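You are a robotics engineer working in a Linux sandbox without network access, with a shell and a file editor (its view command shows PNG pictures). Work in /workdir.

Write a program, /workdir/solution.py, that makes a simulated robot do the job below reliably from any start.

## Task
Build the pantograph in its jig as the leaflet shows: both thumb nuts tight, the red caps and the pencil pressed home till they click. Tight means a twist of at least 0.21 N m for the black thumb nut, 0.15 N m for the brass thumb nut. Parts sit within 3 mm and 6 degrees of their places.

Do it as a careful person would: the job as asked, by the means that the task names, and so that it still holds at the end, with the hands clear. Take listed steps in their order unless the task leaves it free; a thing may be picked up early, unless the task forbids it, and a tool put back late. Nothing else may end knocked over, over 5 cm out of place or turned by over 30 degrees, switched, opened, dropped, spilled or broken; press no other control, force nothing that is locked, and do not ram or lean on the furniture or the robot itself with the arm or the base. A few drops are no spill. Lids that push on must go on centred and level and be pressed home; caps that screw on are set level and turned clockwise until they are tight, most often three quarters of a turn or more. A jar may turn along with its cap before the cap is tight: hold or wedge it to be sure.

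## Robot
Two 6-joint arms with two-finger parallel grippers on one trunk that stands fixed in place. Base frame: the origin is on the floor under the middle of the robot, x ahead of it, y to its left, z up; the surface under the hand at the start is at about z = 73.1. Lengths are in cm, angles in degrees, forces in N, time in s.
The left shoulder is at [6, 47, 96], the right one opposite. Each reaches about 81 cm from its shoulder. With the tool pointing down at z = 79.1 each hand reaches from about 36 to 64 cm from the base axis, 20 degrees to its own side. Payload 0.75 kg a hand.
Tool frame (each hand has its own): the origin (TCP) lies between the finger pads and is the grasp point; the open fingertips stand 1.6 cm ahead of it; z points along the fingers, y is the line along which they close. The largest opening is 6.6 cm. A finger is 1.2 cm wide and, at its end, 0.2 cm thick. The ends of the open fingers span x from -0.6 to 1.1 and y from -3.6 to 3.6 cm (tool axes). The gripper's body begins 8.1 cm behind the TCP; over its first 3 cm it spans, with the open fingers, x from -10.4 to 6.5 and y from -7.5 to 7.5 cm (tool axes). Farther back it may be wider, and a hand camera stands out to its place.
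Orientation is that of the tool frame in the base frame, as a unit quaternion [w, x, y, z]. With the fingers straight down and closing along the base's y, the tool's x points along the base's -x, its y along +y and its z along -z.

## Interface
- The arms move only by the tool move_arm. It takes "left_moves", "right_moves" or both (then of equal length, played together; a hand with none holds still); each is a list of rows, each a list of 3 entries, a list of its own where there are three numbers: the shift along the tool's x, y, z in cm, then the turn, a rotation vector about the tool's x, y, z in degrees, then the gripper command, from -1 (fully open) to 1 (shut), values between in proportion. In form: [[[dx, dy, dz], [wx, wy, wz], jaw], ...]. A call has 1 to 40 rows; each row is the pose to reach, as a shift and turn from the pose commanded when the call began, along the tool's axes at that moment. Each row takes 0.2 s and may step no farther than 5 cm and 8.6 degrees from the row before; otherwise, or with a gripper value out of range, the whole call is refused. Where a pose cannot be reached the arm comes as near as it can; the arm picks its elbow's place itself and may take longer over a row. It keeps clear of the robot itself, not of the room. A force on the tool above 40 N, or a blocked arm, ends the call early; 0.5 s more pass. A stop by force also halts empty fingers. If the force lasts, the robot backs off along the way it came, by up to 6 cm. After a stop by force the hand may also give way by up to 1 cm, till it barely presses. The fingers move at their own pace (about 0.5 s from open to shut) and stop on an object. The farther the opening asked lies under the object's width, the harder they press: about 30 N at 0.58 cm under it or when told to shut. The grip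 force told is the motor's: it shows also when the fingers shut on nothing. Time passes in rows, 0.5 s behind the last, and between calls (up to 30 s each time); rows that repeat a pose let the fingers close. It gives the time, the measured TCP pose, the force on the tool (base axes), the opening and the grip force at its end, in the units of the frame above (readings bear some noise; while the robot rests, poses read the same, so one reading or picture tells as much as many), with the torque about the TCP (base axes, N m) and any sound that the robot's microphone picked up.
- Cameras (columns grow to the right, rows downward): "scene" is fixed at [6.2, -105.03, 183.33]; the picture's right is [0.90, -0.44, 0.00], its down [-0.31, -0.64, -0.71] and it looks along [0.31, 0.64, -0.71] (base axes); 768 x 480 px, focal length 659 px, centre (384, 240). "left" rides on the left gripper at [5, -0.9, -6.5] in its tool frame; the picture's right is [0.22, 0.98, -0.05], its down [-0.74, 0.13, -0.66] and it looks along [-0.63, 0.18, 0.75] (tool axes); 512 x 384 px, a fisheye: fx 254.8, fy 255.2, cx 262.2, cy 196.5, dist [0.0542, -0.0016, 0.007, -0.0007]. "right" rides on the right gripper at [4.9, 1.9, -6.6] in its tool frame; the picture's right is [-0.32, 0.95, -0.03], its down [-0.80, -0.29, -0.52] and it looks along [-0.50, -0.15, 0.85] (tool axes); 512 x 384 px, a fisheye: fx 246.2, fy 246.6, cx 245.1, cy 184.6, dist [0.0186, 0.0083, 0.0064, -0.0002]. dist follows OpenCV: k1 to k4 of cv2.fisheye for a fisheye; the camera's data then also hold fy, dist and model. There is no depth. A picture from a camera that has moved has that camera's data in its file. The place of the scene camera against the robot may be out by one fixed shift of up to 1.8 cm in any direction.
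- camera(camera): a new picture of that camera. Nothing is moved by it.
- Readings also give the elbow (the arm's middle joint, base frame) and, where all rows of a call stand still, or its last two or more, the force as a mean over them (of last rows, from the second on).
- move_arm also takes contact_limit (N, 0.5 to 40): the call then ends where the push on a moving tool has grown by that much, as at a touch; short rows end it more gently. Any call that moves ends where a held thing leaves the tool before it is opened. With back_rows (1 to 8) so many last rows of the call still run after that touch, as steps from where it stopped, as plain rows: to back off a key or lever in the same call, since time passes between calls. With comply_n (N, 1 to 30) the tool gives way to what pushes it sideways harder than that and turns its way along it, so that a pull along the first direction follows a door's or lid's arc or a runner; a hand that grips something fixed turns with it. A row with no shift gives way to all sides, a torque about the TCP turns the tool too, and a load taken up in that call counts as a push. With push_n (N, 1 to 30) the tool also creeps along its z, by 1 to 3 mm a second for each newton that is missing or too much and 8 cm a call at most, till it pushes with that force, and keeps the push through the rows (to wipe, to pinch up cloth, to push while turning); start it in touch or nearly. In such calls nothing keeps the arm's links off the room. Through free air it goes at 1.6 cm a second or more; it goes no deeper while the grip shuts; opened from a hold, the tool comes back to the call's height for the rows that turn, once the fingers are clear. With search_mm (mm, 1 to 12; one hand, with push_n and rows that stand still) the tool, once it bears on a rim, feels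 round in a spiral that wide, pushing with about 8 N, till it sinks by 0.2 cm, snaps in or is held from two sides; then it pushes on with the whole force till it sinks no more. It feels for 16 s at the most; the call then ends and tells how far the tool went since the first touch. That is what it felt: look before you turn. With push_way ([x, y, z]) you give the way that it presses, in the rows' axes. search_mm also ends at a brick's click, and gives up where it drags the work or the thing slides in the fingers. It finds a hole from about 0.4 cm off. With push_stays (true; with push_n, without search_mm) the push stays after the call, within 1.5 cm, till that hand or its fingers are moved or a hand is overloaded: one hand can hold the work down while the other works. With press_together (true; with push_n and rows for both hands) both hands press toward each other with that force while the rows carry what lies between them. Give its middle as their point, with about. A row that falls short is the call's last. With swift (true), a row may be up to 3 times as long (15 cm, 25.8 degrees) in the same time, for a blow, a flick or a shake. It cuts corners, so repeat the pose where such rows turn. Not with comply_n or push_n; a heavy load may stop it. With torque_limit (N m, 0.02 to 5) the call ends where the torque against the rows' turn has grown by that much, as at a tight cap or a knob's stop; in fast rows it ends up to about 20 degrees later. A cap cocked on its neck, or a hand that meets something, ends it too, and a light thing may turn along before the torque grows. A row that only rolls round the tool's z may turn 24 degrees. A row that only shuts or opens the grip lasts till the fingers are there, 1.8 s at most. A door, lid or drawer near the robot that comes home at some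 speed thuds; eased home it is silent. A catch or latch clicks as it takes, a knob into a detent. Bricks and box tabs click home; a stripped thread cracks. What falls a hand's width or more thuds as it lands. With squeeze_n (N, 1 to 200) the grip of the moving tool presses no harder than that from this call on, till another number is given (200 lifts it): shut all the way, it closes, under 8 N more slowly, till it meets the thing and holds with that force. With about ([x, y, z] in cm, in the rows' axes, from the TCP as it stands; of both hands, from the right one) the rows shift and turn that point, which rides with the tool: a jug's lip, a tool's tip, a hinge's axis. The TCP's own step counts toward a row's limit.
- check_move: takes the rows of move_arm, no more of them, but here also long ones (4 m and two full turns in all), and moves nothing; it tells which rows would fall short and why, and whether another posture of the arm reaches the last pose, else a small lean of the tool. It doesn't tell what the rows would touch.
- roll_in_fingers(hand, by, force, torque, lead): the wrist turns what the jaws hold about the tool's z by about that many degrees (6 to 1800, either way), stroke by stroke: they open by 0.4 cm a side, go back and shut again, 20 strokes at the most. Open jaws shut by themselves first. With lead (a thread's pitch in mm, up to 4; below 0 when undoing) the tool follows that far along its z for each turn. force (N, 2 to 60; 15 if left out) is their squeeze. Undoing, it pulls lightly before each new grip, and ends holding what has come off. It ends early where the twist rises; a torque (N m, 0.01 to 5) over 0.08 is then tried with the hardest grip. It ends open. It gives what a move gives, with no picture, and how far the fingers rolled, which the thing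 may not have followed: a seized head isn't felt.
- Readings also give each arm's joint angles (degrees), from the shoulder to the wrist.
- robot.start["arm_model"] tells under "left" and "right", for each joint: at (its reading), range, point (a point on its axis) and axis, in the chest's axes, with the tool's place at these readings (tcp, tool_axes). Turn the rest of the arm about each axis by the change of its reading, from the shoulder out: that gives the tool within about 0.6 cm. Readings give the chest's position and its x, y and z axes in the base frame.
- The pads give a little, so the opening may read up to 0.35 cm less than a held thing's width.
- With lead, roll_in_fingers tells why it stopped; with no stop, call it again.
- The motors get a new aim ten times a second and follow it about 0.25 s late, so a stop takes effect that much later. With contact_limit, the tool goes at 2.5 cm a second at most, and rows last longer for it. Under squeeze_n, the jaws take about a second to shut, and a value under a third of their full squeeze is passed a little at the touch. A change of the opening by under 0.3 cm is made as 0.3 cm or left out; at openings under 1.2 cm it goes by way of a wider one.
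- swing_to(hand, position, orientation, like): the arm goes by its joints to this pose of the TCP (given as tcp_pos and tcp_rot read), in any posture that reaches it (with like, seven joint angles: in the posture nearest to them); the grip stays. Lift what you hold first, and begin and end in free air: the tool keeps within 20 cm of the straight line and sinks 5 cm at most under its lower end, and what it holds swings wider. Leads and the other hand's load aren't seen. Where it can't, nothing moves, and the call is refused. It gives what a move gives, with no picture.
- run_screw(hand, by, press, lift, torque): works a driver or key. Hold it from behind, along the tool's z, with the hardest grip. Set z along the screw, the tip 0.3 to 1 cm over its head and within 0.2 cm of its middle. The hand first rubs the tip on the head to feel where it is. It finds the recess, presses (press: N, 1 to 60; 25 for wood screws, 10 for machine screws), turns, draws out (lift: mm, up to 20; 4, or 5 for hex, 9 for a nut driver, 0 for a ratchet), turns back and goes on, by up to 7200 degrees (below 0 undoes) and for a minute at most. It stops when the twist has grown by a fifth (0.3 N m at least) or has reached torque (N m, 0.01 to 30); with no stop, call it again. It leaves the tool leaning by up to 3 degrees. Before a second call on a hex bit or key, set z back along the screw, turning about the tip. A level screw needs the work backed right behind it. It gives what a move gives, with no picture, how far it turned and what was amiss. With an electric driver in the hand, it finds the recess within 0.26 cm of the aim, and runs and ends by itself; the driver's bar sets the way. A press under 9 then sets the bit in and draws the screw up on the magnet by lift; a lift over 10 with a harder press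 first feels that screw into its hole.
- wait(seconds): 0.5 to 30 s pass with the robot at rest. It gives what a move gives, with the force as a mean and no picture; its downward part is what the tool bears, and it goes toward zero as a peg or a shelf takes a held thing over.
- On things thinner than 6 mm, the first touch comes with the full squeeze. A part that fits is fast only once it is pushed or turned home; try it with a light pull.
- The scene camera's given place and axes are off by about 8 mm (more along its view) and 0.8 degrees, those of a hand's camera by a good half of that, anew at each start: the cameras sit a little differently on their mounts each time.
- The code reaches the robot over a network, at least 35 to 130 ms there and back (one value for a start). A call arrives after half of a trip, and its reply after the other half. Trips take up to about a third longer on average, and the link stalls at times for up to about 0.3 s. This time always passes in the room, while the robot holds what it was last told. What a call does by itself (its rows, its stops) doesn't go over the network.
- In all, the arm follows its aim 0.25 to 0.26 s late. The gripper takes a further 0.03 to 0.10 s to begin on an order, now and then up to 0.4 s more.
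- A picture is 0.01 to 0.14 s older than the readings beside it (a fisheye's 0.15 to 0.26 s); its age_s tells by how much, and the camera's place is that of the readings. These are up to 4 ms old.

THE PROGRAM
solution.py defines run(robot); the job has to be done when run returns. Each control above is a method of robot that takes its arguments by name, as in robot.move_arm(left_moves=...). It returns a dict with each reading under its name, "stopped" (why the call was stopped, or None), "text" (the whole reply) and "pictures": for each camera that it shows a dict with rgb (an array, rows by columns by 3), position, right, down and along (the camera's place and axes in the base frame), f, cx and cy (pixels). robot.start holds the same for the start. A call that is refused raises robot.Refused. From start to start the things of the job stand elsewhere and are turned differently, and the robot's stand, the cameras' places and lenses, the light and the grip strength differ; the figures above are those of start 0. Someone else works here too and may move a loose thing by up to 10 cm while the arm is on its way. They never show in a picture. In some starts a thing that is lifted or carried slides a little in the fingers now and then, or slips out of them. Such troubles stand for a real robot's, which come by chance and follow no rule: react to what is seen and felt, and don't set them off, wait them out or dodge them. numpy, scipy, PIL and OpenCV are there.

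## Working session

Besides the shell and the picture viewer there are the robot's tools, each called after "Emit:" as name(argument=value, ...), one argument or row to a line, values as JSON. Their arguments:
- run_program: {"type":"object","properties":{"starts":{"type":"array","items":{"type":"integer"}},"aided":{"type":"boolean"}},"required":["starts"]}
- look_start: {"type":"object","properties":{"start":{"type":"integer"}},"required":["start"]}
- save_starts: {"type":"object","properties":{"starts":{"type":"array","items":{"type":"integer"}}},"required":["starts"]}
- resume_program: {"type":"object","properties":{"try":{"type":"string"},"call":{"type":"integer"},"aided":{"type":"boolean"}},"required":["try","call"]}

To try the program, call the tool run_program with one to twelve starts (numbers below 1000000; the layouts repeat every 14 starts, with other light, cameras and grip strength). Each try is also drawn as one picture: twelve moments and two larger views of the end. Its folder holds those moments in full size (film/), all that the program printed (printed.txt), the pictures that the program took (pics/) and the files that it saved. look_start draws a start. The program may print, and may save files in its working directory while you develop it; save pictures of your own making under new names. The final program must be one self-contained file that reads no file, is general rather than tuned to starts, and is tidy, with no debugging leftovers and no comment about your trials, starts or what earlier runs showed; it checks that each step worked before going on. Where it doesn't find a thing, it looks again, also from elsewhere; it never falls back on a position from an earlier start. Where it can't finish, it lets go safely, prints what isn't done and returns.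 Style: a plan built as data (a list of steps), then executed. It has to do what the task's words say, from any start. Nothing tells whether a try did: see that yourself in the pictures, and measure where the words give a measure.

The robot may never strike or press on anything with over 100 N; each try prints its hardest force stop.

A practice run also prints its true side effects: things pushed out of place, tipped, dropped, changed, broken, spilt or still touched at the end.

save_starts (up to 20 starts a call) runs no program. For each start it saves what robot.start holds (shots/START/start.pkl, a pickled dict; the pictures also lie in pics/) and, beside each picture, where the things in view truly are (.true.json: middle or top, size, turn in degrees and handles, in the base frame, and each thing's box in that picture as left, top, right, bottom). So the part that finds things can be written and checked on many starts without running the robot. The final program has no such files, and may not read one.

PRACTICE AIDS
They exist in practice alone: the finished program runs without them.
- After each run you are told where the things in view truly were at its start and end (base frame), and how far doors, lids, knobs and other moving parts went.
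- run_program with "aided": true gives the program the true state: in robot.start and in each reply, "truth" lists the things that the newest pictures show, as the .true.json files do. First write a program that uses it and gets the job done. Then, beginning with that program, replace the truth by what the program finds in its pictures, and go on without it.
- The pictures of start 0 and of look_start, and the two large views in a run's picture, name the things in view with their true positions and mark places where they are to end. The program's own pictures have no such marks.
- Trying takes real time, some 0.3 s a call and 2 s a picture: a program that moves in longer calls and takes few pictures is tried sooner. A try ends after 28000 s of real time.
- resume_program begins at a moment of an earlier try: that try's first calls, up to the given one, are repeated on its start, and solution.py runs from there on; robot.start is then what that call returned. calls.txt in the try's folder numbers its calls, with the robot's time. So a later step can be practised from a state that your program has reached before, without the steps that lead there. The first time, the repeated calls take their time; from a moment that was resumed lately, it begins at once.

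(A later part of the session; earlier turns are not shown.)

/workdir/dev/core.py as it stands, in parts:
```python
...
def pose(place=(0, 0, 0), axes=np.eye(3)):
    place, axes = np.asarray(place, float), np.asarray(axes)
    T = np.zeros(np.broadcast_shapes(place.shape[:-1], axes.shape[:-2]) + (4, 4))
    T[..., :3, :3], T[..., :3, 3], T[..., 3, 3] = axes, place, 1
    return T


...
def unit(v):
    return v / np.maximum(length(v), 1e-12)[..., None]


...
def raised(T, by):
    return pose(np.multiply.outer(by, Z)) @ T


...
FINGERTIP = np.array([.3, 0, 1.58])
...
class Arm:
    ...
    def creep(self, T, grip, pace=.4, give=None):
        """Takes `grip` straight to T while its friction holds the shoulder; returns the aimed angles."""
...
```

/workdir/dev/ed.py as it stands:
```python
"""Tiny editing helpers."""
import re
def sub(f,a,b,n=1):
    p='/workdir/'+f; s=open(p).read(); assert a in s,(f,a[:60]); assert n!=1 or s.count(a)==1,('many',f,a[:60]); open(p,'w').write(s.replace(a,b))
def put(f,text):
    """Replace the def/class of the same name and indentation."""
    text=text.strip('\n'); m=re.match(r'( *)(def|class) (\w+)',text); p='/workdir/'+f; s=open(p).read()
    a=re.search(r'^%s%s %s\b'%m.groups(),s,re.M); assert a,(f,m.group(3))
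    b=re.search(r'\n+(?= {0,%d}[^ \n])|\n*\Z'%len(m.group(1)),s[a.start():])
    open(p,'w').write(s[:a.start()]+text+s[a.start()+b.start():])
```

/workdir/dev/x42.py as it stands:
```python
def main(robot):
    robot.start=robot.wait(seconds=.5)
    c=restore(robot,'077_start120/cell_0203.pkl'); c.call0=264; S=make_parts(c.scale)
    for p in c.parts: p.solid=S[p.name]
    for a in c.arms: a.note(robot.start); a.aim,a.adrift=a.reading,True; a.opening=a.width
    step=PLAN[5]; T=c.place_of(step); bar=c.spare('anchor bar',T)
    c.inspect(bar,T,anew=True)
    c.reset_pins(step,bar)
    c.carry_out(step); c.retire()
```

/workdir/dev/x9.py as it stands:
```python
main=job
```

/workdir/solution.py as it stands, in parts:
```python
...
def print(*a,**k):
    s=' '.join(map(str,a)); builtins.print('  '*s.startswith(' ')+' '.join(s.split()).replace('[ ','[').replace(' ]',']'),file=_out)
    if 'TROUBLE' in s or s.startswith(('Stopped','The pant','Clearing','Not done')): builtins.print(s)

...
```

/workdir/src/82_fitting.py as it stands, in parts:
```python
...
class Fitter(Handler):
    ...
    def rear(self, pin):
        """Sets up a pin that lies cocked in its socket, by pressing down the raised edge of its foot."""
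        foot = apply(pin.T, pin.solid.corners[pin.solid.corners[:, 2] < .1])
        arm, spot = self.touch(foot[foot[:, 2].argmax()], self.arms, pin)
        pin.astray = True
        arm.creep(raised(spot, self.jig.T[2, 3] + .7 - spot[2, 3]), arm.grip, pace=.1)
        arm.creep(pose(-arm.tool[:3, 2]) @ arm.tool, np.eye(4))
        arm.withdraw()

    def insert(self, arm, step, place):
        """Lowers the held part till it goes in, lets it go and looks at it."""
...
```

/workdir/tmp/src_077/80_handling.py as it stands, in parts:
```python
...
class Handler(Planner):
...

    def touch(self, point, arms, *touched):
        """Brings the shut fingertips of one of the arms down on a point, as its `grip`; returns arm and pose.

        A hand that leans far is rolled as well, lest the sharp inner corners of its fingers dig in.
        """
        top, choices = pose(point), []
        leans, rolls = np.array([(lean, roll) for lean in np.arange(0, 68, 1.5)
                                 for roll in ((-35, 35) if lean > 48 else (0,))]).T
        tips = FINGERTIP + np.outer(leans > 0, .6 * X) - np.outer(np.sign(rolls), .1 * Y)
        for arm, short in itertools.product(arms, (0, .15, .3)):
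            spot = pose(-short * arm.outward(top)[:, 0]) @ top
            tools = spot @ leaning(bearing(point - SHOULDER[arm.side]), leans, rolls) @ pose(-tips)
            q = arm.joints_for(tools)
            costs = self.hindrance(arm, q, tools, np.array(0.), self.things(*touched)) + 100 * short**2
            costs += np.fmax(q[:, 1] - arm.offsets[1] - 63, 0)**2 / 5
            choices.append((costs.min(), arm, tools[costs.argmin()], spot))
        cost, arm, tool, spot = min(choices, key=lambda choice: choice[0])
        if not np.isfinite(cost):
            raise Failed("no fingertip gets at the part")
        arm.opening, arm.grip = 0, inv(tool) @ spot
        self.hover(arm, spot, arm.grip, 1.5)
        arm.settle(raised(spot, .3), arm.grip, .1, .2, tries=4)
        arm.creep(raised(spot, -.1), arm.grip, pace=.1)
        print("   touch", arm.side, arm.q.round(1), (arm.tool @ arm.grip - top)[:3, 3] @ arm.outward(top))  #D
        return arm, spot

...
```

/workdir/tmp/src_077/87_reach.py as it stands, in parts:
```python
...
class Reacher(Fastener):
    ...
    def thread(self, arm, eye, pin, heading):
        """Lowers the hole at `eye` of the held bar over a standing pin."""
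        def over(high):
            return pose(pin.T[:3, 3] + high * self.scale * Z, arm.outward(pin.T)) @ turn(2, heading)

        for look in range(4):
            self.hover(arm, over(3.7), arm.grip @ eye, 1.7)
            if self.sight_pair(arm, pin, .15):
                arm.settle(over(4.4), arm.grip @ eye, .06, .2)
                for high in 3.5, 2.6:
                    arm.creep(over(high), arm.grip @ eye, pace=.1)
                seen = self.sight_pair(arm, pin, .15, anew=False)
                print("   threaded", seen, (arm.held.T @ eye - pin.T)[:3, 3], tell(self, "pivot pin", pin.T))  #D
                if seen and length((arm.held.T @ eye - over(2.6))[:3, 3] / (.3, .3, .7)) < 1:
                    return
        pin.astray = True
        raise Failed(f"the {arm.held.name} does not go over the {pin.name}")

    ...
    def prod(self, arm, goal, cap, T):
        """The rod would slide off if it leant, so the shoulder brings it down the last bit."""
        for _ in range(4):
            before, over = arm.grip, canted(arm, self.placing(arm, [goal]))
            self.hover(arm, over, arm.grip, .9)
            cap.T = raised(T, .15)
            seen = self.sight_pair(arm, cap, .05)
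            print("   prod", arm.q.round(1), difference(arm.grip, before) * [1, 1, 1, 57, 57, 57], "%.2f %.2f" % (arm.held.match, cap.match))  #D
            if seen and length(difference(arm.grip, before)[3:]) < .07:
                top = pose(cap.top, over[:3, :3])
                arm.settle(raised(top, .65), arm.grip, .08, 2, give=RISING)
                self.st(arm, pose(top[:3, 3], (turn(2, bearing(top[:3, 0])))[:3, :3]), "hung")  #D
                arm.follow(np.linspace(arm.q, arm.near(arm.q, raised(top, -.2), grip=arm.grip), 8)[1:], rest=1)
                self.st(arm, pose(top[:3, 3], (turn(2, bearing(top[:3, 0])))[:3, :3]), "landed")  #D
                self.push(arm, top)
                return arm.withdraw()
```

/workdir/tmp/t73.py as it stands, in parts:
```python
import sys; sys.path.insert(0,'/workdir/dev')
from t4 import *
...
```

View /workdir/tmp/m.png

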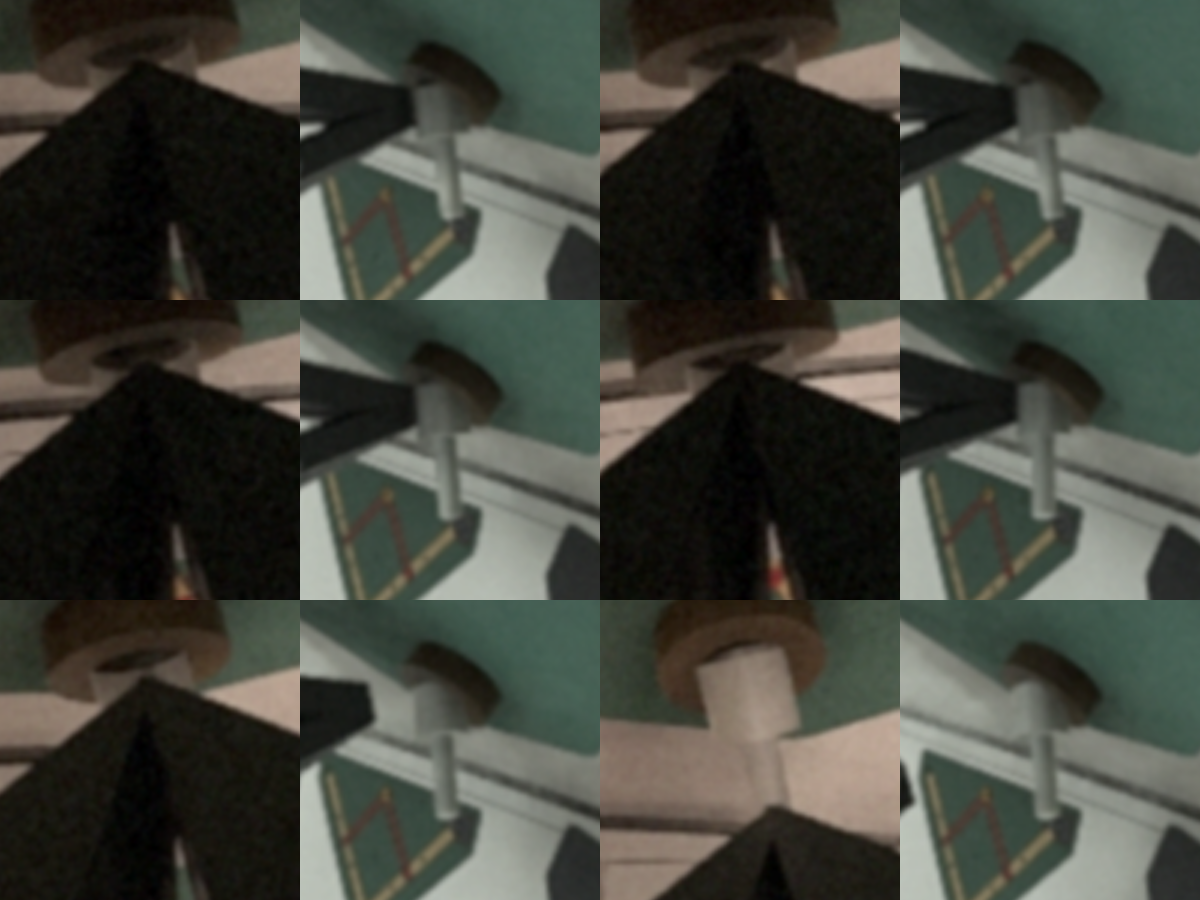

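```bash
cd /workdir && cat > tmp/e.py <<'EOF'
import sys; sys.path.insert(0,'/workdir/dev')
from ed import *
f='src/80_handling.py'
sub(f,'def touch(self, point, arms, *touched):','def touch(self, point, arms, *touched, edgewise=False):')
sub(f,'''        leans, rolls = np.array([(lean, roll) for lean in np.arange(0, 68, 1.5)
                                 for roll in ((-35, 35) if lean > 48 else (0,))]).T
        tips = FINGERTIP + np.outer(leans > 0, .6 * X) - np.outer(np.sign(rolls), .1 * Y)
''','''        leans, rolls = np.array([(lean, roll) for lean in np.arange(0, 68, 1.5)
                                 for roll in ((-90, 90) if edgewise else (-35, 35) if lean > 48 else (0,))]).T
        tips = FINGERTIP + np.outer((leans > 0) & (not edgewise), .6 * X) - np.outer(np.sign(rolls), .1 * Y)
''')
sub('src/82_fitting.py','self.arms, pin)','self.arms, pin, edgewise=True)')
sub('src/82_fitting.py','''        arm.creep(raised(spot, self.jig.T[2, 3] + .7 - spot[2, 3]), arm.grip, pace=.1)
''','''        back = -.15 * unit(pin.T[:3, 2] * (1, 1, 0))
        arm.creep(pose(back) @ raised(spot, self.jig.T[2, 3] + .7 - spot[2, 3]), arm.grip, pace=.1)
''')
EOF
python3 tmp/e.py; dev/mk.sh dev/x42.py
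```

```text
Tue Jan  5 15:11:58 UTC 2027
```

Emit:
resume_program(
  try="077_start120",
  call=264,
)

```text
start 120: the program ran to its end; ended at 895 s after 161 calls; force stops 0; side effects: none; picture: runs/082_start120/film.png
truly, at the start (base frame, cm): anchor block middle [67.6, -36.5, 74.8], turned -82.0 degrees; tracer pin middle [60.6, -45.4, 75.0], turned -106.0 degrees; pivot pin middle [53.0, -33.8, 75.1], turned -115.0 degrees; pivot pin middle [50.9, -39.1, 75.1], turned 3.0 degrees; pivot pin middle [52.5, -41.8, 75.1], turned -105.0 degrees; anchor bar middle [51.4, 40.8, 74.4], turned -175.0 degrees; pencil bar middle [52.5, 36.1, 75.1], turned -171.0 degrees; short bar middle [46.5, 29.6, 74.4], turned -3.0 degrees; short bar middle [47.5, 24.7, 74.4], turned -174.0 degrees; black thumb nut middle [67.0, -43.2, 74.1], turned -151.0 degrees; brass thumb nut middle [60.5, -39.8, 74.1], turned -21.0 degrees; pivot cap middle [58.0, -34.5, 74.0], turned 38.0 degrees; pivot cap middle [57.0, -37.3, 74.0], turned 61.0 degrees; pivot cap middle [55.9, -45.6, 74.0], turned 136.0 degrees; green pencil middle [66.6, -47.1, 77.9], turned 164.0 degrees; parts board middle [60.3, -39.3, 75.2], turned -106.0 degrees
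truly, at the end (base frame, cm): anchor block middle [46.5, 13.8, 75.1], turned -91.0 degrees; tracer pin middle [46.1, -2.9, 75.3], turned -91.0 degrees; pivot pin middle [66.9, -2.9, 75.4], turned -44.0 degrees; pivot pin middle [56.3, 5.2, 75.4], turned 118.0 degrees; pivot pin middle [55.8, -11.5, 75.4], turned -79.0 degrees; anchor bar middle [33.5, -0.2, 73.1], turned -90.0 degrees; pencil bar middle [52.5, 36.1, 75.1], turned -171.0 degrees; short bar middle [46.5, 29.6, 74.4], turned -3.0 degrees; short bar middle [47.5, 24.7, 74.4], turned -174.0 degrees; black thumb nut middle [66.9, -43.3, 74.1], turned -151.0 degrees; brass thumb nut middle [60.5, -39.8, 74.1], turned -21.0 degrees; pivot cap middle [58.0, -34.5, 74.0], turned 38.0 degrees; pivot cap middle [56.9, -37.3, 74.0], turned 60.0 degrees; pivot cap middle [55.8, -45.6, 74.0], turned 135.0 degrees; green pencil middle [66.5, -47.1, 77.9], turned 164.0 degrees; leaflet middle [84.4, -3.5, 87.1], turned -92.0 degrees
   TROUBLE ['apex'] no fingertip gets at the part
   TROUBLE ['apex'] no fingertip gets at the part
   TROUBLE ['apex'] no grasp takes the pivot pin to its place
   TROUBLE ['apex'] no fingertip gets at the part
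   TROUBLE ['apex'] no fingertip gets at the part
   TROUBLE ['apex'] no grasp takes the pivot pin to its place
   TROUBLE ['apex'] no fingertip gets at the part
   TROUBLE ['apex'] no fingertip gets at the part
CRASH Failed('no fingertip gets at the part') [('reset_pins', 2263), ('carry_out', 2289)]
```

```bash
cd /workdir && cat runs/082_start120/trace.txt | cut -c1-130 | sed -n 8,40p
```

```text
  TROUBLE ['apex'] no fingertip gets at the part
  seated False 0.23 161 [0. 0. 0.1 0. 0. 0.]
  TROUBLE ['apex'] no fingertip gets at the part
  seated False 0.27 172 [0. 0. 0.1 0. 0. 0.]
  TROUBLE ['apex'] no grasp takes the pivot pin to its place
  seated False 0.30 158 [0. 0. 0.1 0. 0. 0.]
  TROUBLE ['apex'] no fingertip gets at the part
  seated False 0.25 172 [0. 0. 0.1 0. 0. 0.]
  TROUBLE ['apex'] no fingertip gets at the part
  seated False 0.31 159 [0. 0. 0.1 0. 0. 0.]
  TROUBLE ['apex'] no grasp takes the pivot pin to its place
  seated False 0.19 159 [0. 0. 0.1 0. 0. 0.]
  TROUBLE ['apex'] no fingertip gets at the part
  seated False 0.31 158 [0. 0. 0.1 0. 0. 0.]
  TROUBLE ['apex'] no fingertip gets at the part
cpu 38 calls 161
```

```bash
cd /workdir && sed -i 's/((-90, 90) if edgewise/((-65, 65) if edgewise/' src/80_handling.py; dev/mk.sh dev/x42.py
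```

```text
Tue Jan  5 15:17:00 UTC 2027
```

Emit:
resume_program(
  try="077_start120",
  call=264,
)

```text
start 120: the program ran to its end; ended at 1058 s after 245 calls; force stops 0; side effects: none; picture: runs/083_start120/film.png
truly, at the start (base frame, cm): anchor block middle [67.6, -36.5, 74.8], turned -82.0 degrees; tracer pin middle [60.6, -45.4, 75.0], turned -106.0 degrees; pivot pin middle [53.0, -33.8, 75.1], turned -115.0 degrees; pivot pin middle [50.9, -39.1, 75.1], turned 3.0 degrees; pivot pin middle [52.5, -41.8, 75.1], turned -105.0 degrees; anchor bar middle [51.4, 40.8, 74.4], turned -175.0 degrees; pencil bar middle [52.5, 36.1, 75.1], turned -171.0 degrees; short bar middle [46.5, 29.6, 74.4], turned -3.0 degrees; short bar middle [47.5, 24.7, 74.4], turned -174.0 degrees; black thumb nut middle [67.0, -43.2, 74.1], turned -151.0 degrees; brass thumb nut middle [60.5, -39.8, 74.1], turned -21.0 degrees; pivot cap middle [58.0, -34.5, 74.0], turned 38.0 degrees; pivot cap middle [57.0, -37.3, 74.0], turned 61.0 degrees; pivot cap middle [55.9, -45.6, 74.0], turned 136.0 degrees; green pencil middle [66.6, -47.1, 77.9], turned 164.0 degrees; parts board middle [60.3, -39.3, 75.2], turned -106.0 degrees
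truly, at the end (base frame, cm): anchor block middle [46.5, 13.8, 75.1], turned -91.0 degrees; tracer pin middle [46.1, -2.9, 75.3], turned -91.0 degrees; pivot pin middle [66.9, -2.9, 75.4], turned -44.0 degrees; pivot pin middle [56.3, 5.2, 75.4], turned 118.0 degrees; pivot pin middle [55.8, -11.5, 75.4], turned -79.0 degrees; anchor bar middle [33.5, -0.2, 73.1], turned -90.0 degrees; pencil bar middle [52.5, 36.1, 75.1], turned -171.0 degrees; short bar middle [46.5, 29.6, 74.4], turned -3.0 degrees; short bar middle [47.5, 24.7, 74.4], turned -174.0 degrees; black thumb nut middle [66.9, -43.3, 74.1], turned -151.0 degrees; brass thumb nut middle [60.5, -39.8, 74.1], turned -21.0 degrees; pivot cap middle [58.0, -34.5, 74.0], turned 38.0 degrees; pivot cap middle [56.9, -37.3, 74.0], turned 60.0 degrees; pivot cap middle [55.8, -45.6, 74.0], turned 135.0 degrees; green pencil middle [66.5, -47.1, 77.9], turned 164.0 degrees; leaflet middle [84.4, -3.5, 87.1], turned -92.0 degrees
   TROUBLE ['apex'] the pivot pin does not sit as it should
   TROUBLE ['apex'] the pivot pin does not sit as it should
   TROUBLE ['apex'] no grasp takes the pivot pin to its place
   TROUBLE ['apex'] the pivot pin does not sit as it should
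   TROUBLE ['apex'] the pivot pin does not sit as it should
   TROUBLE ['apex'] no grasp takes the pivot pin to its place
   TROUBLE ['apex'] the pivot pin does not sit as it should
   TROUBLE ['apex'] the pivot pin does not sit as it should
CRASH Failed('the pivot pin does not sit as it should') [('reset_pins', 2263), ('carry_out', 2289)]
```

```bash
cd /workdir && cat runs/083_start120/trace.txt | cut -c1-130 | sed -n 8,36p
```

```text
  touch right [36.7 67.6 46.4 -0.3 19.1 -64.9] [-0.22 -0.02 -0.17]
  seated False 0.28 163 [0. 0. 0.1 0. 0. 0.]
  TROUBLE ['apex'] the pivot pin does not sit as it should
  seated False 0.23 175 [0. 0. 0.1 0. 0. 0.]
  touch right [36.8 68. 45.8 -1.2 19.3 -63.6] [-0.08 0.03 -0.19]
  seated False 0.21 147 [0. 0. 0.1 0. 0. 0.]
  TROUBLE ['apex'] the pivot pin does not sit as it should
  seated False 0.23 177 [0. 0. 0.1 0. 0. 0.]
  TROUBLE ['apex'] no grasp takes the pivot pin to its place
  seated False 0.29 150 [0. 0. 0.1 0. 0. 0.]
  touch right [36.7 67. 48.9 -1.6 15.4 -63.3] [-0.2 -0.01 -0.2]
  seated False 0.28 172 [0. 0. 0.1 0. 0. 0.]
  TROUBLE ['apex'] the pivot pin does not sit as it should
  seated False 0.28 153 [0. 0. 0.1 0. 0. 0.]
  touch right [36.7 67.4 48. -1.2 16.6 -63.7] [-0.15 -0.02 -0.37]
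  seated False 0.18 170 [0. 0. 0.1 0. 0. 0.]
  TROUBLE ['apex'] the pivot pin does not sit as it should
  seated False 0.23 148 [0. 0. 0.1 0. 0. 0.]
  TROUBLE ['apex'] no grasp takes the pivot pin to its place
  seated False 0.33 129 [0. 0. 0.1 0. 0. 0.]
  touch right [36.6 67.4 48.2 -1.2 17. -63.8] [-0.43 -0.07 -0.56]
  seated False 0.20 164 [0. 0. 0.1 0. 0. 0.]
  TROUBLE ['apex'] the pivot pin does not sit as it should
  seated False 0.19 158 [0. 0. 0.1 0. 0. 0.]
  touch right [36.7 67.7 46.7 -1.6 18.6 -63.5] [-0.23 -0.03 -0.19]
  seated False 0.28 204 [0. 0. 0.1 0. 0. 0.]
  TROUBLE ['apex'] the pivot pin does not sit as it should
cpu 43 calls 245
```

```bash
cd /workdir && cat > tmp/e.py <<'EOF'
import sys; sys.path.insert(0,'/workdir/dev')
from ed import *
sub('src/82_fitting.py','foot[foot[:, 2].argmax()], self','foot[foot[:, 2].argmax()] + .45 * pin.T[:3, 2], self')
EOF
python3 tmp/e.py; dev/mk.sh dev/x42.py
```

```text
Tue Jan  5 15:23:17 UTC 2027
```

Emit:
resume_program(
  try="077_start120",
  call=264,
)

```text
start 120: the program ran to its end; ended at 787 s after 113 calls; force stops 0; side effects: none; picture: runs/084_start120/film.png
truly, at the start (base frame, cm): anchor block middle [67.6, -36.5, 74.8], turned -82.0 degrees; tracer pin middle [60.6, -45.4, 75.0], turned -106.0 degrees; pivot pin middle [53.0, -33.8, 75.1], turned -115.0 degrees; pivot pin middle [50.9, -39.1, 75.1], turned 3.0 degrees; pivot pin middle [52.5, -41.8, 75.1], turned -105.0 degrees; anchor bar middle [51.4, 40.8, 74.4], turned -175.0 degrees; pencil bar middle [52.5, 36.1, 75.1], turned -171.0 degrees; short bar middle [46.5, 29.6, 74.4], turned -3.0 degrees; short bar middle [47.5, 24.7, 74.4], turned -174.0 degrees; black thumb nut middle [67.0, -43.2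, 74.1], turned -151.0 degrees; brass thumb nut middle [60.5, -39.8, 74.1], turned -21.0 degrees; pivot cap middle [58.0, -34.5, 74.0], turned 38.0 degrees; pivot cap middle [57.0, -37.3, 74.0], turned 61.0 degrees; pivot cap middle [55.9, -45.6, 74.0], turned 136.0 degrees; green pencil middle [66.6, -47.1, 77.9], turned 164.0 degrees; parts board middle [60.3, -39.3, 75.2], turned -106.0 degrees
truly, at the end (base frame, cm): anchor block middle [46.4, 13.9, 75.1], turned -91.0 degrees; tracer pin middle [46.1, -2.9, 75.3], turned -91.0 degrees; pivot pin middle [66.0, -3.3, 75.4], turned -31.0 degrees; pivot pin middle [56.2, 5.3, 75.4], turned 118.0 degrees; pivot pin middle [55.8, -11.5, 75.4], turned -79.0 degrees; anchor bar middle [56.2, 5.3, 75.3], turned -41.0 degrees; pencil bar middle [52.5, 36.1, 75.1], turned -171.0 degrees; short bar middle [46.5, 29.6, 74.4], turned -3.0 degrees; short bar middle [47.5, 24.7, 74.4], turned -174.0 degrees; black thumb nut middle [66.9, -43.3, 74.1], turned -151.0 degrees; brass thumb nut middle [60.5, -39.8, 74.1], turned -21.0 degrees; pivot cap middle [58.0, -34.5, 74.0], turned 38.0 degrees; pivot cap middle [56.9, -37.3, 74.0], turned 60.0 degrees; pivot cap middle [55.8, -45.6, 74.0], turned 135.0 degrees; green pencil middle [66.5, -47.1, 77.9], turned 164.0 degrees; parts board middle [53.4, 33.8, 73.4], turned -81.0 degrees
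   TROUBLE ['anchor', 'left', 'apex'] the anchor bar does not sit as it should
```

```bash
cd /workdir && cat runs/084_start120/trace.txt | cut -c1-130 | sed -n 8,36p
```

```text
  touch right [36.8 67.2 50.4 -1.3 10.2 -64.] [-0.13 0.06 -0.34]
  seated True 0.66 163 [-0.01 0.02 0.1 -0.03 -0.38 0.11]
  seated True 0.75 152 [0.03 -0.05 0.09 0.37 0.06 -0.22]
  picked left w 1.70/1.83 m 0.88 lean 10 [-2.76 0. 0.46] [-2.81 -0. 0.4]
  grip [0.1 0.02 -0.05 -0.24 -0.06 -0.28] m 0.83 [-39.7 64. 32.6 -0.1 75.7 1.7] 0
  settled [-0.18 -0.01 0.07] [0.1 1.7 -0.1] [15. 0. -0.]
  pecked [-0.07 -0.01 0.09] [-0.3 1.4 0.2] [-10. 0. -1.]
  pecked [-0.24 -0.01 -0.98] [-0.1 1.5 0.1] [18. 1. -2.]
  lower [-0.08 0.04 -0.04] [0.1 0.5 -0.2] [15. -0. -2.]
  seated True 0.79 269 [0.04 -0.17 0.29 0.49 -0.18 -0.08]
  TROUBLE ['anchor', 'left', 'apex'] the anchor bar does not sit as it should
  seated True 0.81 364 [-0.03 0.04 0.03 -0.05 0.11 -0.01]
cpu 14 calls 113
```

```bash
cd /workdir; cat > dev/final.sh <<'EOF'
#!/bin/bash
cd /workdir; cat src/*.py | grep -v '#D$' > solution.py; python3 -m py_compile solution.py; python3 dev/lint.py; wc solution.py; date
EOF
chmod +x dev/final.sh; cat > dev/lint.py <<'EOF'
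import ast,re,builtins,collections
s=open('/workdir/solution.py').read(); t=ast.parse(s); L=s.split('\n')
print('long',[(i+1,len(l)) for i,l in enumerate(L) if len(l)>120]); print('trail',[i+1 for i,l in enumerate(L) if l!=l.rstrip()])
print('blank3',[s[:m.start()].count('\n') for m in re.finditer(r'\n{4}',s)], 'tight',[s[:m.start()].count('\n')+2 for m in re.finditer(r'[^\n]\n{1,2}(# ---|def |class )',s) if not L[s[:m.start()].count('\n')].startswith(('#','@'))])
loads=collections.Counter([n.id for n in ast.walk(t) if isinstance(n,ast.Name) and isinstance(n.ctx,ast.Load)]+[n.attr for n in ast.walk(t) if isinstance(n,ast.Attribute) and isinstance(n.ctx,ast.Load)])
print('unused defs',[n.name for n in ast.walk(t) if isinstance(n,(ast.FunctionDef,ast.ClassDef)) and not loads[n.name] and n.name!='run'])
print('unused attrs',{n.attr for n in ast.walk(t) if isinstance(n,ast.Attribute) and not loads[n.attr]})
G={n.id for st in t.body if not isinstance(st,(ast.FunctionDef,ast.ClassDef)) for n in ast.walk(st) if isinstance(n,ast.Name) and isinstance(n.ctx,ast.Store)}|{st.name for st in t.body if hasattr(st,'name')}|{a.asname or a.name for st in t.body if isinstance(st,(ast.Import,ast.ImportFrom)) for a in st.names}
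print('unused globals',[g for g in G if not loads[g] and g!='run'])
for f in [f for st in t.body for f in (st.body if isinstance(st,ast.ClassDef) else [st]) if isinstance(f,ast.FunctionDef)]:
    st={n.id for n in ast.walk(f) if isinstance(n,ast.Name) and isinstance(n.ctx,ast.Store)}|{n.arg for n in ast.walk(f) if isinstance(n,ast.arg)}|{n.name for n in ast.walk(f) if isinstance(n,(ast.FunctionDef,ast.ExceptHandler)) and n.name and n is not f}
    ld={n.id for n in ast.walk(f) if isinstance(n,ast.Name) and isinstance(n.ctx,ast.Load)}
    if st-ld-{'_','self'}: print(f.name,'unused',st-ld-{'_','self'})
    if ld-st-G-set(dir(builtins)): print(f.name,'UNDEFINED',ld-st-G-set(dir(builtins)))
print('prints',[l.strip()[:50] for l in L if 'print(' in l])
EOF
dev/final.sh
```

```text
long []
trail []
blank3 [1754, 2039] tight []
unused defs []
unused attrs set()
unused globals []
press_cap unused {'T'}
thread unused {'look'}
lead_in unused {'step'}
prints ['print("Clearing the hands:", trouble)', 'print("The pantograph is built.")', 'print("Stopped:", trouble)', 'print("Not done:", ", ".join(f"{step.part} at {\'-\'']
  2292  14479 117433 solution.py
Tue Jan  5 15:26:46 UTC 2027
```

```bash
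cd /workdir && python3 - <<'EOF'
import glob
fs=sorted(glob.glob('src/*.py'))
for f in fs:
    s=open(f).read().strip('\n'); open(f,'w').write(s+('\n' if f==fs[-1] else '\n\n\n'))
import sys; sys.path.insert(0,'dev')
from ed import *
sub('src/87_reach.py','for look in range(4):','for _ in range(4):')
EOF
dev/final.sh; cp solution.py tmp/final_084.py; dev/mk.sh dev/x9.py
```

```text
long []
trail []
blank3 [] tight []
unused defs []
unused attrs set()
unused globals []
press_cap unused {'T'}
lead_in unused {'step'}
prints ['print("Clearing the hands:", trouble)', 'print("The pantograph is built.")', 'print("Stopped:", trouble)', 'print("Not done:", ", ".join(f"{step.part} at {\'-\'']
  2288  14479 117426 solution.py
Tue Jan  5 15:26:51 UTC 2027
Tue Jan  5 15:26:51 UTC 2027
```

Emit:
run_program(
  starts=[122,123,124,125,126,127,128,129,130,131],
)

```text
start 122: the program ran to its end; ended at 1797 s after 835 calls; force stops 0; side effects: none; picture: runs/085_start122/film.png
truly, at the start (base frame, cm): anchor block middle [72.1, -30.3, 74.6], turned -92.0 degrees; tracer pin middle [69.1, -42.7, 74.9], turned 103.0 degrees; pivot pin middle [53.7, -33.5, 75.0], turned 35.0 degrees; pivot pin middle [55.8, -37.6, 75.0], turned -71.0 degrees; pivot pin middle [58.5, -44.2, 75.0], turned -104.0 degrees; anchor bar middle [53.8, 41.6, 74.2], turned 18.0 degrees; pencil bar middle [55.0, 36.5, 75.0], turned -163.0 degrees; short bar middle [49.7, 29.5, 74.2], turned 13.0 degrees; short bar middle [51.3, 24.8, 74.2], turned 19.0 degrees; black thumb nut middle [74.9, -36.0, 73.9], turned -179.0 degrees; brass thumb nut middle [66.8, -36.0, 73.9], turned 70.0 degrees; pivot cap middle [60.2, -34.3, 73.8], turned 16.0 degrees; pivot cap middle [60.9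, -39.7, 73.8], turned 72.0 degrees; pivot cap middle [64.4, -45.1, 73.8], turned -125.0 degrees; green pencil middle [75.7, -40.8, 78.1], turned -163.0 degrees; parts board middle [65.2, -37.2, 75.1], turned -73.0 degrees
truly, at the end (base frame, cm): anchor block middle [44.5, 12.3, 75.0], turned 94.0 degrees; anchor bar middle [56.3, 4.0, 75.2], turned -35.0 degrees; pencil bar middle [58.0, -14.4, 76.6], turned -135.0 degrees; short bar middle [51.2, -1.1, 75.9], turned -135.0 degrees; short bar middle [52.0, -10.4, 75.2], turned -35.0 degrees; black thumb nut middle [44.5, 12.3, 76.3], turned -133.0 degrees; brass thumb nut middle [46.1, -6.2, 77.0], turned 44.0 degrees; pivot cap middle [68.1, -4.3, 77.0], turned 112.0 degrees; pivot cap middle [56.3, 4.0, 77.0], turned 46.0 degrees; pivot cap middle [57.9, -14.5, 77.0], turned -90.0 degrees; green pencil middle [47.8, -24.6, 78.0], turned -122.0 degrees; parts board middle [56.2, 34.3, 73.2], turned -73.0 degrees
The pantograph is built.

start 123: the program ran to its end; ended at 1779 s after 821 calls; force stops 0; side effects: none; picture: runs/085_start123/film.png
truly, at the start (base frame, cm): anchor block middle [52.0, -32.8, 74.5], turned -82.0 degrees; tracer pin middle [49.0, -42.7, 74.8], turned 95.0 degrees; pivot pin middle [37.2, -33.4, 74.8], turned 135.0 degrees; pivot pin middle [39.7, -38.0, 74.8], turned -46.0 degrees; pivot pin middle [39.6, -43.3, 74.8], turned 36.0 degrees; anchor bar middle [71.9, 31.9, 74.3], turned 178.0 degrees; pencil bar middle [70.8, 28.1, 75.0], turned 178.0 degrees; short bar middle [65.7, 23.2, 74.3], turned -8.0 degrees; short bar middle [64.5, 18.9, 74.3], turned -15.0 degrees; black thumb nut middle [54.9, -38.8, 73.8], turned -80.0 degrees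; brass thumb nut middle [48.3, -38.5, 73.8], turned 26.0 degrees; pivot cap middle [41.4, -33.6, 73.8], turned -92.0 degrees; pivot cap middle [43.3, -39.3, 73.8], turned 64.0 degrees; pivot cap middle [43.1, -44.1, 73.8], turned -60.0 degrees; green pencil middle [55.3, -42.1, 77.7], turned -175.0 degrees; parts board middle [46.5, -37.0, 75.0], turned -85.0 degrees
truly, at the end (base frame, cm): anchor block middle [47.6, 11.7, 74.8], turned -96.0 degrees; anchor bar middle [56.8, 2.3, 75.1], turned -46.0 degrees; pencil bar middle [55.3, -14.5, 76.3], turned -145.0 degrees; short bar middle [51.4, -1.4, 75.6], turned -145.0 degrees; short bar middle [50.6, -9.8, 75.1], turned -45.0 degrees; black thumb nut middle [47.6, 11.7, 76.1], turned 3.0 degrees; brass thumb nut middle [46.0, -5.1, 76.7], turned 59.0 degrees; pivot cap middle [66.0, -7.1, 76.6], turned 9.0 degrees; pivot cap middle [56.8, 2.3, 76.6], turned -172.0 degrees; pivot cap middle [55.2, -14.5, 76.6], turned -45.0 degrees; green pencil middle [44.5, -21.9, 77.6], turned -175.0 degrees; parts board middle [46.4, -37.0, 75.0], turned -85.0 degrees
   TROUBLE ['anchor'] the anchor block is not where it was
The pantograph is built.

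start 124: the program ran to its end; ended at 1706 s after 767 calls; force stops 0; side effects: none; picture: runs/085_start124/film.png
truly, at the start (base frame, cm): anchor block middle [65.8, -32.2, 75.4], turned 66.0 degrees; tracer pin middle [60.3, -45.6, 75.7], turned 85.0 degrees; pivot pin middle [49.3, -32.9, 75.7], turned -114.0 degrees; pivot pin middle [50.6, -40.4, 75.7], turned -156.0 degrees; pivot pin middle [47.4, -42.7, 75.7], turned 139.0 degrees; anchor bar middle [45.3, 41.6, 74.9], turned 8.0 degrees; pencil bar middle [46.3, 37.3, 75.7], turned -170.0 degrees; short bar middle [39.1, 30.2, 74.9], turned -163.0 degrees; short bar middle [39.4, 25.1, 74.9], turned 27.0 degrees; black thumb nut middle [64.7, -41.3, 74.6], turned 76.0 degrees; brass thumb nut middle [59.2, -37.5, 74.6], turned 119.0 degrees; pivot cap middle [55.3, -35.2, 74.6], turned -74.0 degrees; pivot cap middle [56.1, -39.0, 74.6], turned -39.0 degrees; pivot cap middle [53.9, -43.5, 74.6], turned 49.0 degrees; green pencil middle [68.7, -46.5, 78.8], turned 33.0 degrees; parts board middle [46.1, 34.0, 73.9], turned -85.0 degrees
truly, at the end (base frame, cm): anchor block middle [42.0, 12.6, 75.7], turned 96.0 degrees; anchor bar middle [54.1, 4.4, 76.0], turned -34.0 degrees; pencil bar middle [56.1, -14.2, 77.4], turned -134.0 degrees; short bar middle [49.0, -0.8, 76.6], turned 46.0 degrees; short bar middle [50.0, -10.1, 76.0], turned 146.0 degrees; black thumb nut middle [42.0, 12.6, 77.1], turned 104.0 degrees; brass thumb nut middle [44.0, -6.0, 77.8], turned 1.0 degrees; pivot cap middle [66.2, -3.7, 77.7], turned 71.0 degrees; pivot cap middle [54.0, 4.5, 77.7], turned -78.0 degrees; pivot cap middle [56.0, -14.2, 77.7], turned 105.0 degrees; green pencil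 middle [46.0, -24.6, 78.8], turned 57.0 degrees; parts board middle [46.1, 34.0, 73.9], turned -85.0 degrees; parts board middle [58.7, -39.0, 75.9], turned -95.0 degrees
The pantograph is built.

start 125: the program ran to its end; ended at 1575 s after 696 calls; force stops 0; side effects: none; picture: runs/085_start125/film.png
truly, at the start (base frame, cm): anchor block middle [63.1, -37.7, 74.9], turned -148.0 degrees; tracer pin middle [58.4, -48.5, 75.1], turned -92.0 degrees; pivot pin middle [48.9, -38.3, 75.2], turned 164.0 degrees; pivot pin middle [45.8, -41.1, 75.2], turned -68.0 degrees; pivot pin middle [46.9, -46.2, 75.2], turned 179.0 degrees; anchor bar middle [51.2, 38.3, 74.3], turned 178.0 degrees; pencil bar middle [50.7, 32.5, 75.0], turned 176.0 degrees; short bar middle [44.7, 28.6, 74.3], turned 171.0 degrees; short bar middle [45.0, 23.2, 74.3], turned -19.0 degrees; black thumb nut middle [65.2, -44.7, 74.1], turned 96.0 degrees; brass thumb nut middle [56.4, -42.1, 74.1], turned -13.0 degrees; pivot cap middle [51.6, -36.3, 74.1], turned 85.0 degrees; pivot cap middle [51.3, -39.8, 74.1], turned -7.0 degrees; pivot cap middle [51.0, -45.5, 74.1], turned 120.0 degrees; green pencil middle [65.1, -48.8, 78.2], turned 178.0 degrees; parts board middle [56.5, -42.3, 75.3], turned -92.0 degrees
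truly, at the end (base frame, cm): anchor block middle [46.2, 12.8, 75.2], turned -95.0 degrees; anchor bar middle [56.2, 3.0, 75.4], turned -44.0 degrees; pencil bar middle [54.9, -14.9, 76.8], turned -144.0 degrees; short bar middle [50.5, -1.1, 76.0], turned 36.0 degrees; short bar middle [49.9, -10.1, 75.4], turned -44.0 degrees; black thumb nut middle [46.2, 12.8, 76.5], turned -150.0 degrees; brass thumb nut middle [44.9, -5.2, 77.1], turned 97.0 degrees; pivot cap middle [66.3, -6.7, 77.1], turned -150.0 degrees; pivot cap middle [56.2, 3.1, 77.1], turned 119.0 degrees; pivot cap middle [54.9, -14.9, 77.1], turned 122.0 degrees; green pencil middle [43.6, -23.1, 78.1], turned -147.0 degrees; parts board middle [56.5, -42.2, 75.3], turned -92.0 degrees; parts board middle [51.4, 30.8, 73.4], turned -91.0 degrees
The pantograph is built.

start 126: the program ran to its end; ended at 1858 s after 853 calls; force stops 0; side effects: none; picture: runs/085_start126/film.png
truly, at the start (base frame, cm): anchor block middle [55.3, -42.8, 75.3], turned 87.0 degrees; tracer pin middle [47.1, -54.4, 75.6], turned -104.0 degrees; pivot pin middle [37.7, -37.4, 75.6], turned 173.0 degrees; pivot pin middle [39.0, -45.3, 75.6], turned -62.0 degrees; pivot pin middle [35.4, -49.3, 75.6], turned -35.0 degrees; anchor bar middle [60.8, 34.8, 74.9], turned -32.0 degrees; pencil bar middle [59.5, 30.5, 75.7], turned 147.0 degrees; short bar middle [51.1, 27.9, 74.9], turned 152.0 degrees; short bar middle [49.9, 23.8, 74.9], turned 147.0 degrees; black thumb nut middle [53.8, -49.4, 74.6], turned 120.0 degrees; brass thumb nut middle [47.5, -46.0, 74.6], turned 23.0 degrees; pivot cap middle [45.5, -39.5, 74.5], turned -75.0 degrees; pivot cap middle [43.8, -47.6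, 74.5], turned -125.0 degrees; pivot cap middle [41.0, -54.3, 74.5], turned -140.0 degrees; green pencil middle [53.9, -56.1, 78.8], turned 166.0 degrees; parts board middle [46.6, -47.7, 75.8], turned -104.0 degrees
truly, at the end (base frame, cm): anchor block middle [44.4, 7.2, 75.6], turned 93.0 degrees; tracer pin middle [45.4, -11.4, 75.9], turned -90.0 degrees; pivot pin middle [56.8, -20.2, 76.0], turned 1.0 degrees; anchor bar middle [55.9, -1.7, 75.9], turned -37.0 degrees; pencil bar middle [56.8, -20.3, 77.3], turned -138.0 degrees; short bar middle [50.7, -6.6, 76.5], turned 43.0 degrees; short bar middle [51.1, -15.8, 75.9], turned -37.0 degrees; black thumb nut middle [44.4, 7.2, 77.0], turned 149.0 degrees; brass thumb nut middle [45.4, -11.4, 77.7], turned -138.0 degrees; pivot cap middle [67.5, -10.4, 77.6], turned 107.0 degrees; pivot cap middle [55.9, -1.6, 77.6], turned 67.0 degrees; pivot cap middle [56.8, -20.2, 77.6], turned -98.0 degrees; green pencil middle [46.2, -30.0, 78.7], turned -159.0 degrees; parts board middle [46.6, -47.6, 75.8], turned -104.0 degrees
The pantograph is built.

start 127: the program ran to its end; ended at 2046 s after 964 calls; force stops 0; side effects: none; picture: runs/085_start127/film.png
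truly, at the start (base frame, cm): anchor block middle [46.1, -28.7, 74.2], turned 151.0 degrees; tracer pin middle [48.4, -41.8, 74.5], turned 29.0 degrees; pivot pin middle [34.2, -36.0, 74.6], turned 84.0 degrees; pivot pin middle [35.1, -41.1, 74.6], turned 103.0 degrees; pivot pin middle [37.5, -46.1, 74.6], turned -9.0 degrees; anchor bar middle [64.6, 43.0, 73.7], turned 163.0 degrees; pencil bar middle [63.4, 38.4, 74.5], turned 163.0 degrees; short bar middle [55.2, 36.4, 73.7], turned -10.0 degrees; short bar middle [53.9, 31.3, 73.7], turned 159.0 degrees; black thumb nut middle [50.0, -35.9, 73.5], turned -115.0 degrees; brass thumb nut middle [45.3, -38.4, 73.5], turned -116.0 degrees; pivot cap middle [35.2, -32.9, 73.4], turned 64.0 degrees; pivot cap middle [40.7, -40.7, 73.4], turned 116.0 degrees; pivot cap middle [44.3, -45.0, 73.4], turned -172.0 degrees; green pencil middle [54.3, -38.2, 77.6], turned -149.0 degrees; parts board middle [43.3, -37.4, 74.7], turned -59.0 degrees
truly, at the end (base frame, cm): anchor block middle [46.4, 16.6, 74.5], turned -92.0 degrees; tracer pin middle [45.8, -1.9, 74.8], turned 85.0 degrees; anchor bar middle [57.1, 7.0, 74.8], turned -42.0 degrees; pencil bar middle [56.5, -11.5, 76.2], turned -142.0 degrees; short bar middle [51.4, 2.5, 75.4], turned -141.0 degrees; short bar middle [51.2, -6.7, 74.8], turned 138.0 degrees; black thumb nut middle [46.4, 16.6, 75.9], turned -152.0 degrees; brass thumb nut middle [45.8, -1.9, 76.5], turned -111.0 degrees; pivot cap middle [67.7, -2.6, 76.5], turned -172.0 degrees; pivot cap middle [57.1, 7.0, 76.5], turned 45.0 degrees; pivot cap middle [56.5, -11.5, 76.5], turned -142.0 degrees; green pencil middle [45.2, -20.3, 77.6], turned -115.0 degrees; parts board middle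 [43.4, -37.5, 74.7], turned -59.0 degrees
   TROUBLE ['apex'] the red cap does not sit as it should
   TROUBLE ['apex'] the red cap does not sit as it should
The pantograph is built.

start 128: the program ran to its end; ended at 2367 s after 1118 calls; force stops 0; side effects: none; picture: runs/085_start128/film.png
truly, at the start (base frame, cm): anchor block middle [72.4, -33.2, 74.6], turned -126.0 degrees; tracer pin middle [64.0, -43.3, 74.8], turned 71.0 degrees; pivot pin middle [58.9, -31.7, 74.9], turned 148.0 degrees; pivot pin middle [56.5, -32.9, 74.9], turned 11.0 degrees; pivot pin middle [54.3, -37.8, 74.9], turned -144.0 degrees; anchor bar middle [37.9, 40.2, 74.3], turned 179.0 degrees; pencil bar middle [39.0, 33.6, 75.0], turned -171.0 degrees; short bar middle [34.3, 28.6, 74.3], turned 15.0 degrees; short bar middle [36.5, 24.0, 74.3], turned -161.0 degrees; black thumb nut middle [69.0, -41.1, 73.9], turned -176.0 degrees; brass thumb nut middle [66.0, -38.1, 73.9], turned -10.0 degrees; pivot cap middle [62.3, -32.7, 73.8], turned -97.0 degrees; pivot cap middle [58.9, -36.0, 73.8], turned -167.0 degrees; pivot cap middle [57.2, -41.3, 73.8], turned -101.0 degrees; green pencil middle [70.0, -45.6, 77.7], turned 159.0 degrees; parts board middle [64.3, -37.1, 75.0], turned -111.0 degrees
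truly, at the end (base frame, cm): anchor block middle [46.3, 17.2, 74.9], turned -87.0 degrees; anchor bar middle [56.9, 9.1, 75.1], turned -37.0 degrees; pencil bar middle [57.8, -8.0, 76.4], turned -137.0 degrees; short bar middle [52.1, 4.7, 75.7], turned -137.0 degrees; short bar middle [52.5, -3.9, 75.1], turned -37.0 degrees; black thumb nut middle [46.3, 17.2, 76.1], turned 50.0 degrees; brass thumb nut middle [47.2, 0.1, 76.7], turned -20.0 degrees; pivot cap middle [67.5, 1.1, 76.7], turned -65.0 degrees; pivot cap middle [56.9, 9.1, 76.7], turned -41.0 degrees; pivot cap middle [57.8, -7.9, 76.7], turned -71.0 degrees; green pencil middle [48.0, -17.0, 77.7], turned -80.0 degrees; parts board middle [41.0, 33.7, 73.3], turned -72.0 degrees
   TROUBLE ['apex'] the red cap does not sit as it should
The pantograph is built.

start 129: the program ran to its end; ended at 1806 s after 854 calls; force stops 0; side effects: none; picture: runs/085_start129/film.png
truly, at the start (base frame, cm): anchor block middle [53.5, -21.3, 74.4], turned 110.0 degrees; tracer pin middle [61.3, -33.5, 74.7], turned 145.0 degrees; pivot pin middle [43.3, -35.2, 74.7], turned 137.0 degrees; pivot pin middle [51.7, -37.6, 74.7], turned -95.0 degrees; pivot pin middle [55.9, -39.9, 74.7], turned -127.0 degrees; anchor bar middle [61.6, 46.6, 74.1], turned 6.0 degrees; pencil bar middle [62.1, 40.4, 74.8], turned 180.0 degrees; short bar middle [56.0, 36.5, 74.1], turned 4.0 degrees; short bar middle [57.2, 31.2, 74.1], turned -176.0 degrees; black thumb nut middle [59.7, -25.9, 73.7], turned 78.0 degrees; brass thumb nut middle [57.8, -31.6, 73.7], turned -150.0 degrees; pivot cap middle [49.8, -32.0, 73.6], turned -59.0 degrees; pivot cap middle [52.5, -33.9, 73.6], turned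 -84.0 degrees; pivot cap middle [56.6, -37.3, 73.6], turned -84.0 degrees; green pencil middle [65.1, -28.3, 77.6], turned -125.0 degrees; parts board middle [55.3, -31.7, 74.8], turned -35.0 degrees
truly, at the end (base frame, cm): anchor block middle [44.5, 21.1, 74.7], turned 95.0 degrees; tracer pin middle [46.1, 3.9, 75.0], turned -178.0 degrees; anchor bar middle [55.5, 13.4, 74.9], turned -35.0 degrees; pencil bar middle [57.2, -3.7, 76.2], turned -135.0 degrees; short bar middle [50.9, 8.7, 75.5], turned 46.0 degrees; short bar middle [51.6, 0.1, 74.9], turned 145.0 degrees; black thumb nut middle [44.5, 21.1, 76.0], turned 99.0 degrees; brass thumb nut middle [46.1, 3.9, 76.5], turned 78.0 degrees; pivot cap middle [66.5, 5.8, 76.5], turned 91.0 degrees; pivot cap middle [55.5, 13.5, 76.5], turned -20.0 degrees; pivot cap middle [57.2, -3.7, 76.5], turned -49.0 degrees; green pencil middle [47.9, -13.3, 77.5], turned -108.0 degrees; parts board middle [55.4, -31.7, 74.8], turned -36.0 degrees; parts board middle [63.4, 39.9, 73.1], turned -82.0 degrees
The pantograph is built.

start 130: the program ran to its end; ended at 1785 s after 869 calls; force stops 0; side effects: none; picture: runs/085_start130/film.png
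truly, at the start (base frame, cm): anchor block middle [70.5, -39.8, 75.1], turned -89.0 degrees; tracer pin middle [60.6, -51.8, 75.4], turned 77.0 degrees; pivot pin middle [52.8, -38.1, 75.4], turned -18.0 degrees; pivot pin middle [51.5, -41.0, 75.4], turned -149.0 degrees; pivot pin middle [51.2, -45.8, 75.4], turned 131.0 degrees; anchor bar middle [52.6, 37.8, 74.8], turned 2.0 degrees; pencil bar middle [53.8, 33.3, 75.5], turned 178.0 degrees; short bar middle [47.8, 26.1, 74.8], turned 175.0 degrees; short bar middle [47.9, 21.5, 74.8], turned 6.0 degrees; black thumb nut middle [65.5, -49.3, 74.4], turned 107.0 degrees; brass thumb nut middle [60.8, -43.9, 74.4], turned -83.0 degrees; pivot cap middle [58.2, -37.6, 74.4], turned 49.0 degrees; pivot cap middle [54.8, -44.0, 74.4], turned 138.0 degrees; pivot cap middle [54.9, -50.9, 74.4], turned 40.0 degrees; green pencil middle [66.9, -53.8, 78.4], turned 163.0 degrees; parts board middle [60.4, -45.4, 75.6], turned -107.0 degrees
truly, at the end (base frame, cm): anchor block middle [44.5, 8.9, 75.4], turned -84.0 degrees; anchor bar middle [56.0, 1.2, 75.7], turned -34.0 degrees; pencil bar middle [57.8, -16.4, 77.0], turned -134.0 degrees; short bar middle [51.1, -3.7, 76.3], turned 46.0 degrees; short bar middle [52.1, -12.6, 75.7], turned 146.0 degrees; black thumb nut middle [44.5, 8.9, 76.7], turned 123.0 degrees; brass thumb nut middle [46.4, -8.7, 77.4], turned 9.0 degrees; pivot cap middle [67.3, -6.5, 77.3], turned 1.0 degrees; pivot cap middle [55.9, 1.2, 77.3], turned -179.0 degrees; pivot cap middle [57.8, -16.4, 77.3], turned 75.0 degrees; green pencil middle [48.3, -26.4, 78.4], turned -158.0 degrees; parts board middle [60.5, -45.4, 75.6], turned -107.0 degrees; parts board middle [54.1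, 30.2, 73.8], turned -82.0 degrees
   TROUBLE ['tracer', 'right'] the short bar does not go in
   TROUBLE ['pencil'] the pencil does not sit as it should
The pantograph is built.

start 131: the program ran to its end; ended at 2160 s after 997 calls; force stops 0; side effects: none; picture: runs/085_start131/film.png
truly, at the start (base frame, cm): anchor block middle [63.3, -32.1, 74.6], turned 23.0 degrees; tracer pin middle [57.6, -41.7, 74.9], turned 0.0 degrees; pivot pin middle [46.9, -28.0, 74.9], turned -27.0 degrees; pivot pin middle [48.9, -34.7, 74.9], turned 133.0 degrees; pivot pin middle [48.4, -40.5, 74.9], turned -147.0 degrees; anchor bar middle [46.7, 41.0, 74.2], turned 21.0 degrees; pencil bar middle [46.4, 36.6, 74.9], turned -160.0 degrees; short bar middle [42.2, 28.9, 74.2], turned -160.0 degrees; short bar middle [43.3, 23.6, 74.2], turned -149.0 degrees; black thumb nut middle [63.5, -38.7, 73.9], turned -85.0 degrees; brass thumb nut middle [56.6, -38.3, 73.9], turned 110.0 degrees; pivot cap middle [51.4, -27.9, 73.8], turned 17.0 degrees; pivot cap middle [52.8, -33.6, 73.8], turned -42.0 degrees; pivot cap middle [52.8, -42.0, 73.8], turned 163.0 degrees; green pencil middle [64.2, -42.1, 77.8], turned 177.0 degrees; parts board middle [56.0, -35.6, 75.0], turned -93.0 degrees
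truly, at the end (base frame, cm): anchor block middle [45.3, 16.4, 74.9], turned 91.0 degrees; tracer pin middle [46.1, -1.2, 75.2], turned 1.0 degrees; anchor bar middle [56.2, 8.1, 75.1], turned -37.0 degrees; pencil bar middle [56.9, -9.4, 76.5], turned -137.0 degrees; short bar middle [51.1, 3.4, 75.7], turned 43.0 degrees; short bar middle [51.5, -5.4, 75.1], turned 143.0 degrees; black thumb nut middle [45.3, 16.4, 76.2], turned -58.0 degrees; brass thumb nut middle [46.1, -1.2, 76.8], turned 170.0 degrees; pivot cap middle [67.0, -0.2, 76.8], turned 5.0 degrees; pivot cap middle [56.1, 8.1, 76.8], turned 80.0 degrees; pivot cap middle [57.0, -9.4, 76.8], turned -164.0 degrees; green pencil middle [46.9, -18.7, 77.8], turned -144.0 degrees; parts board middle [49.1, 33.4, 73.2], turned -76.0 degrees; parts board middle [56.2, -35.7, 75.0], turned -93.0 degrees
   TROUBLE ['tracer', 'left'] the short bar is not where it was
The pantograph is built.
```

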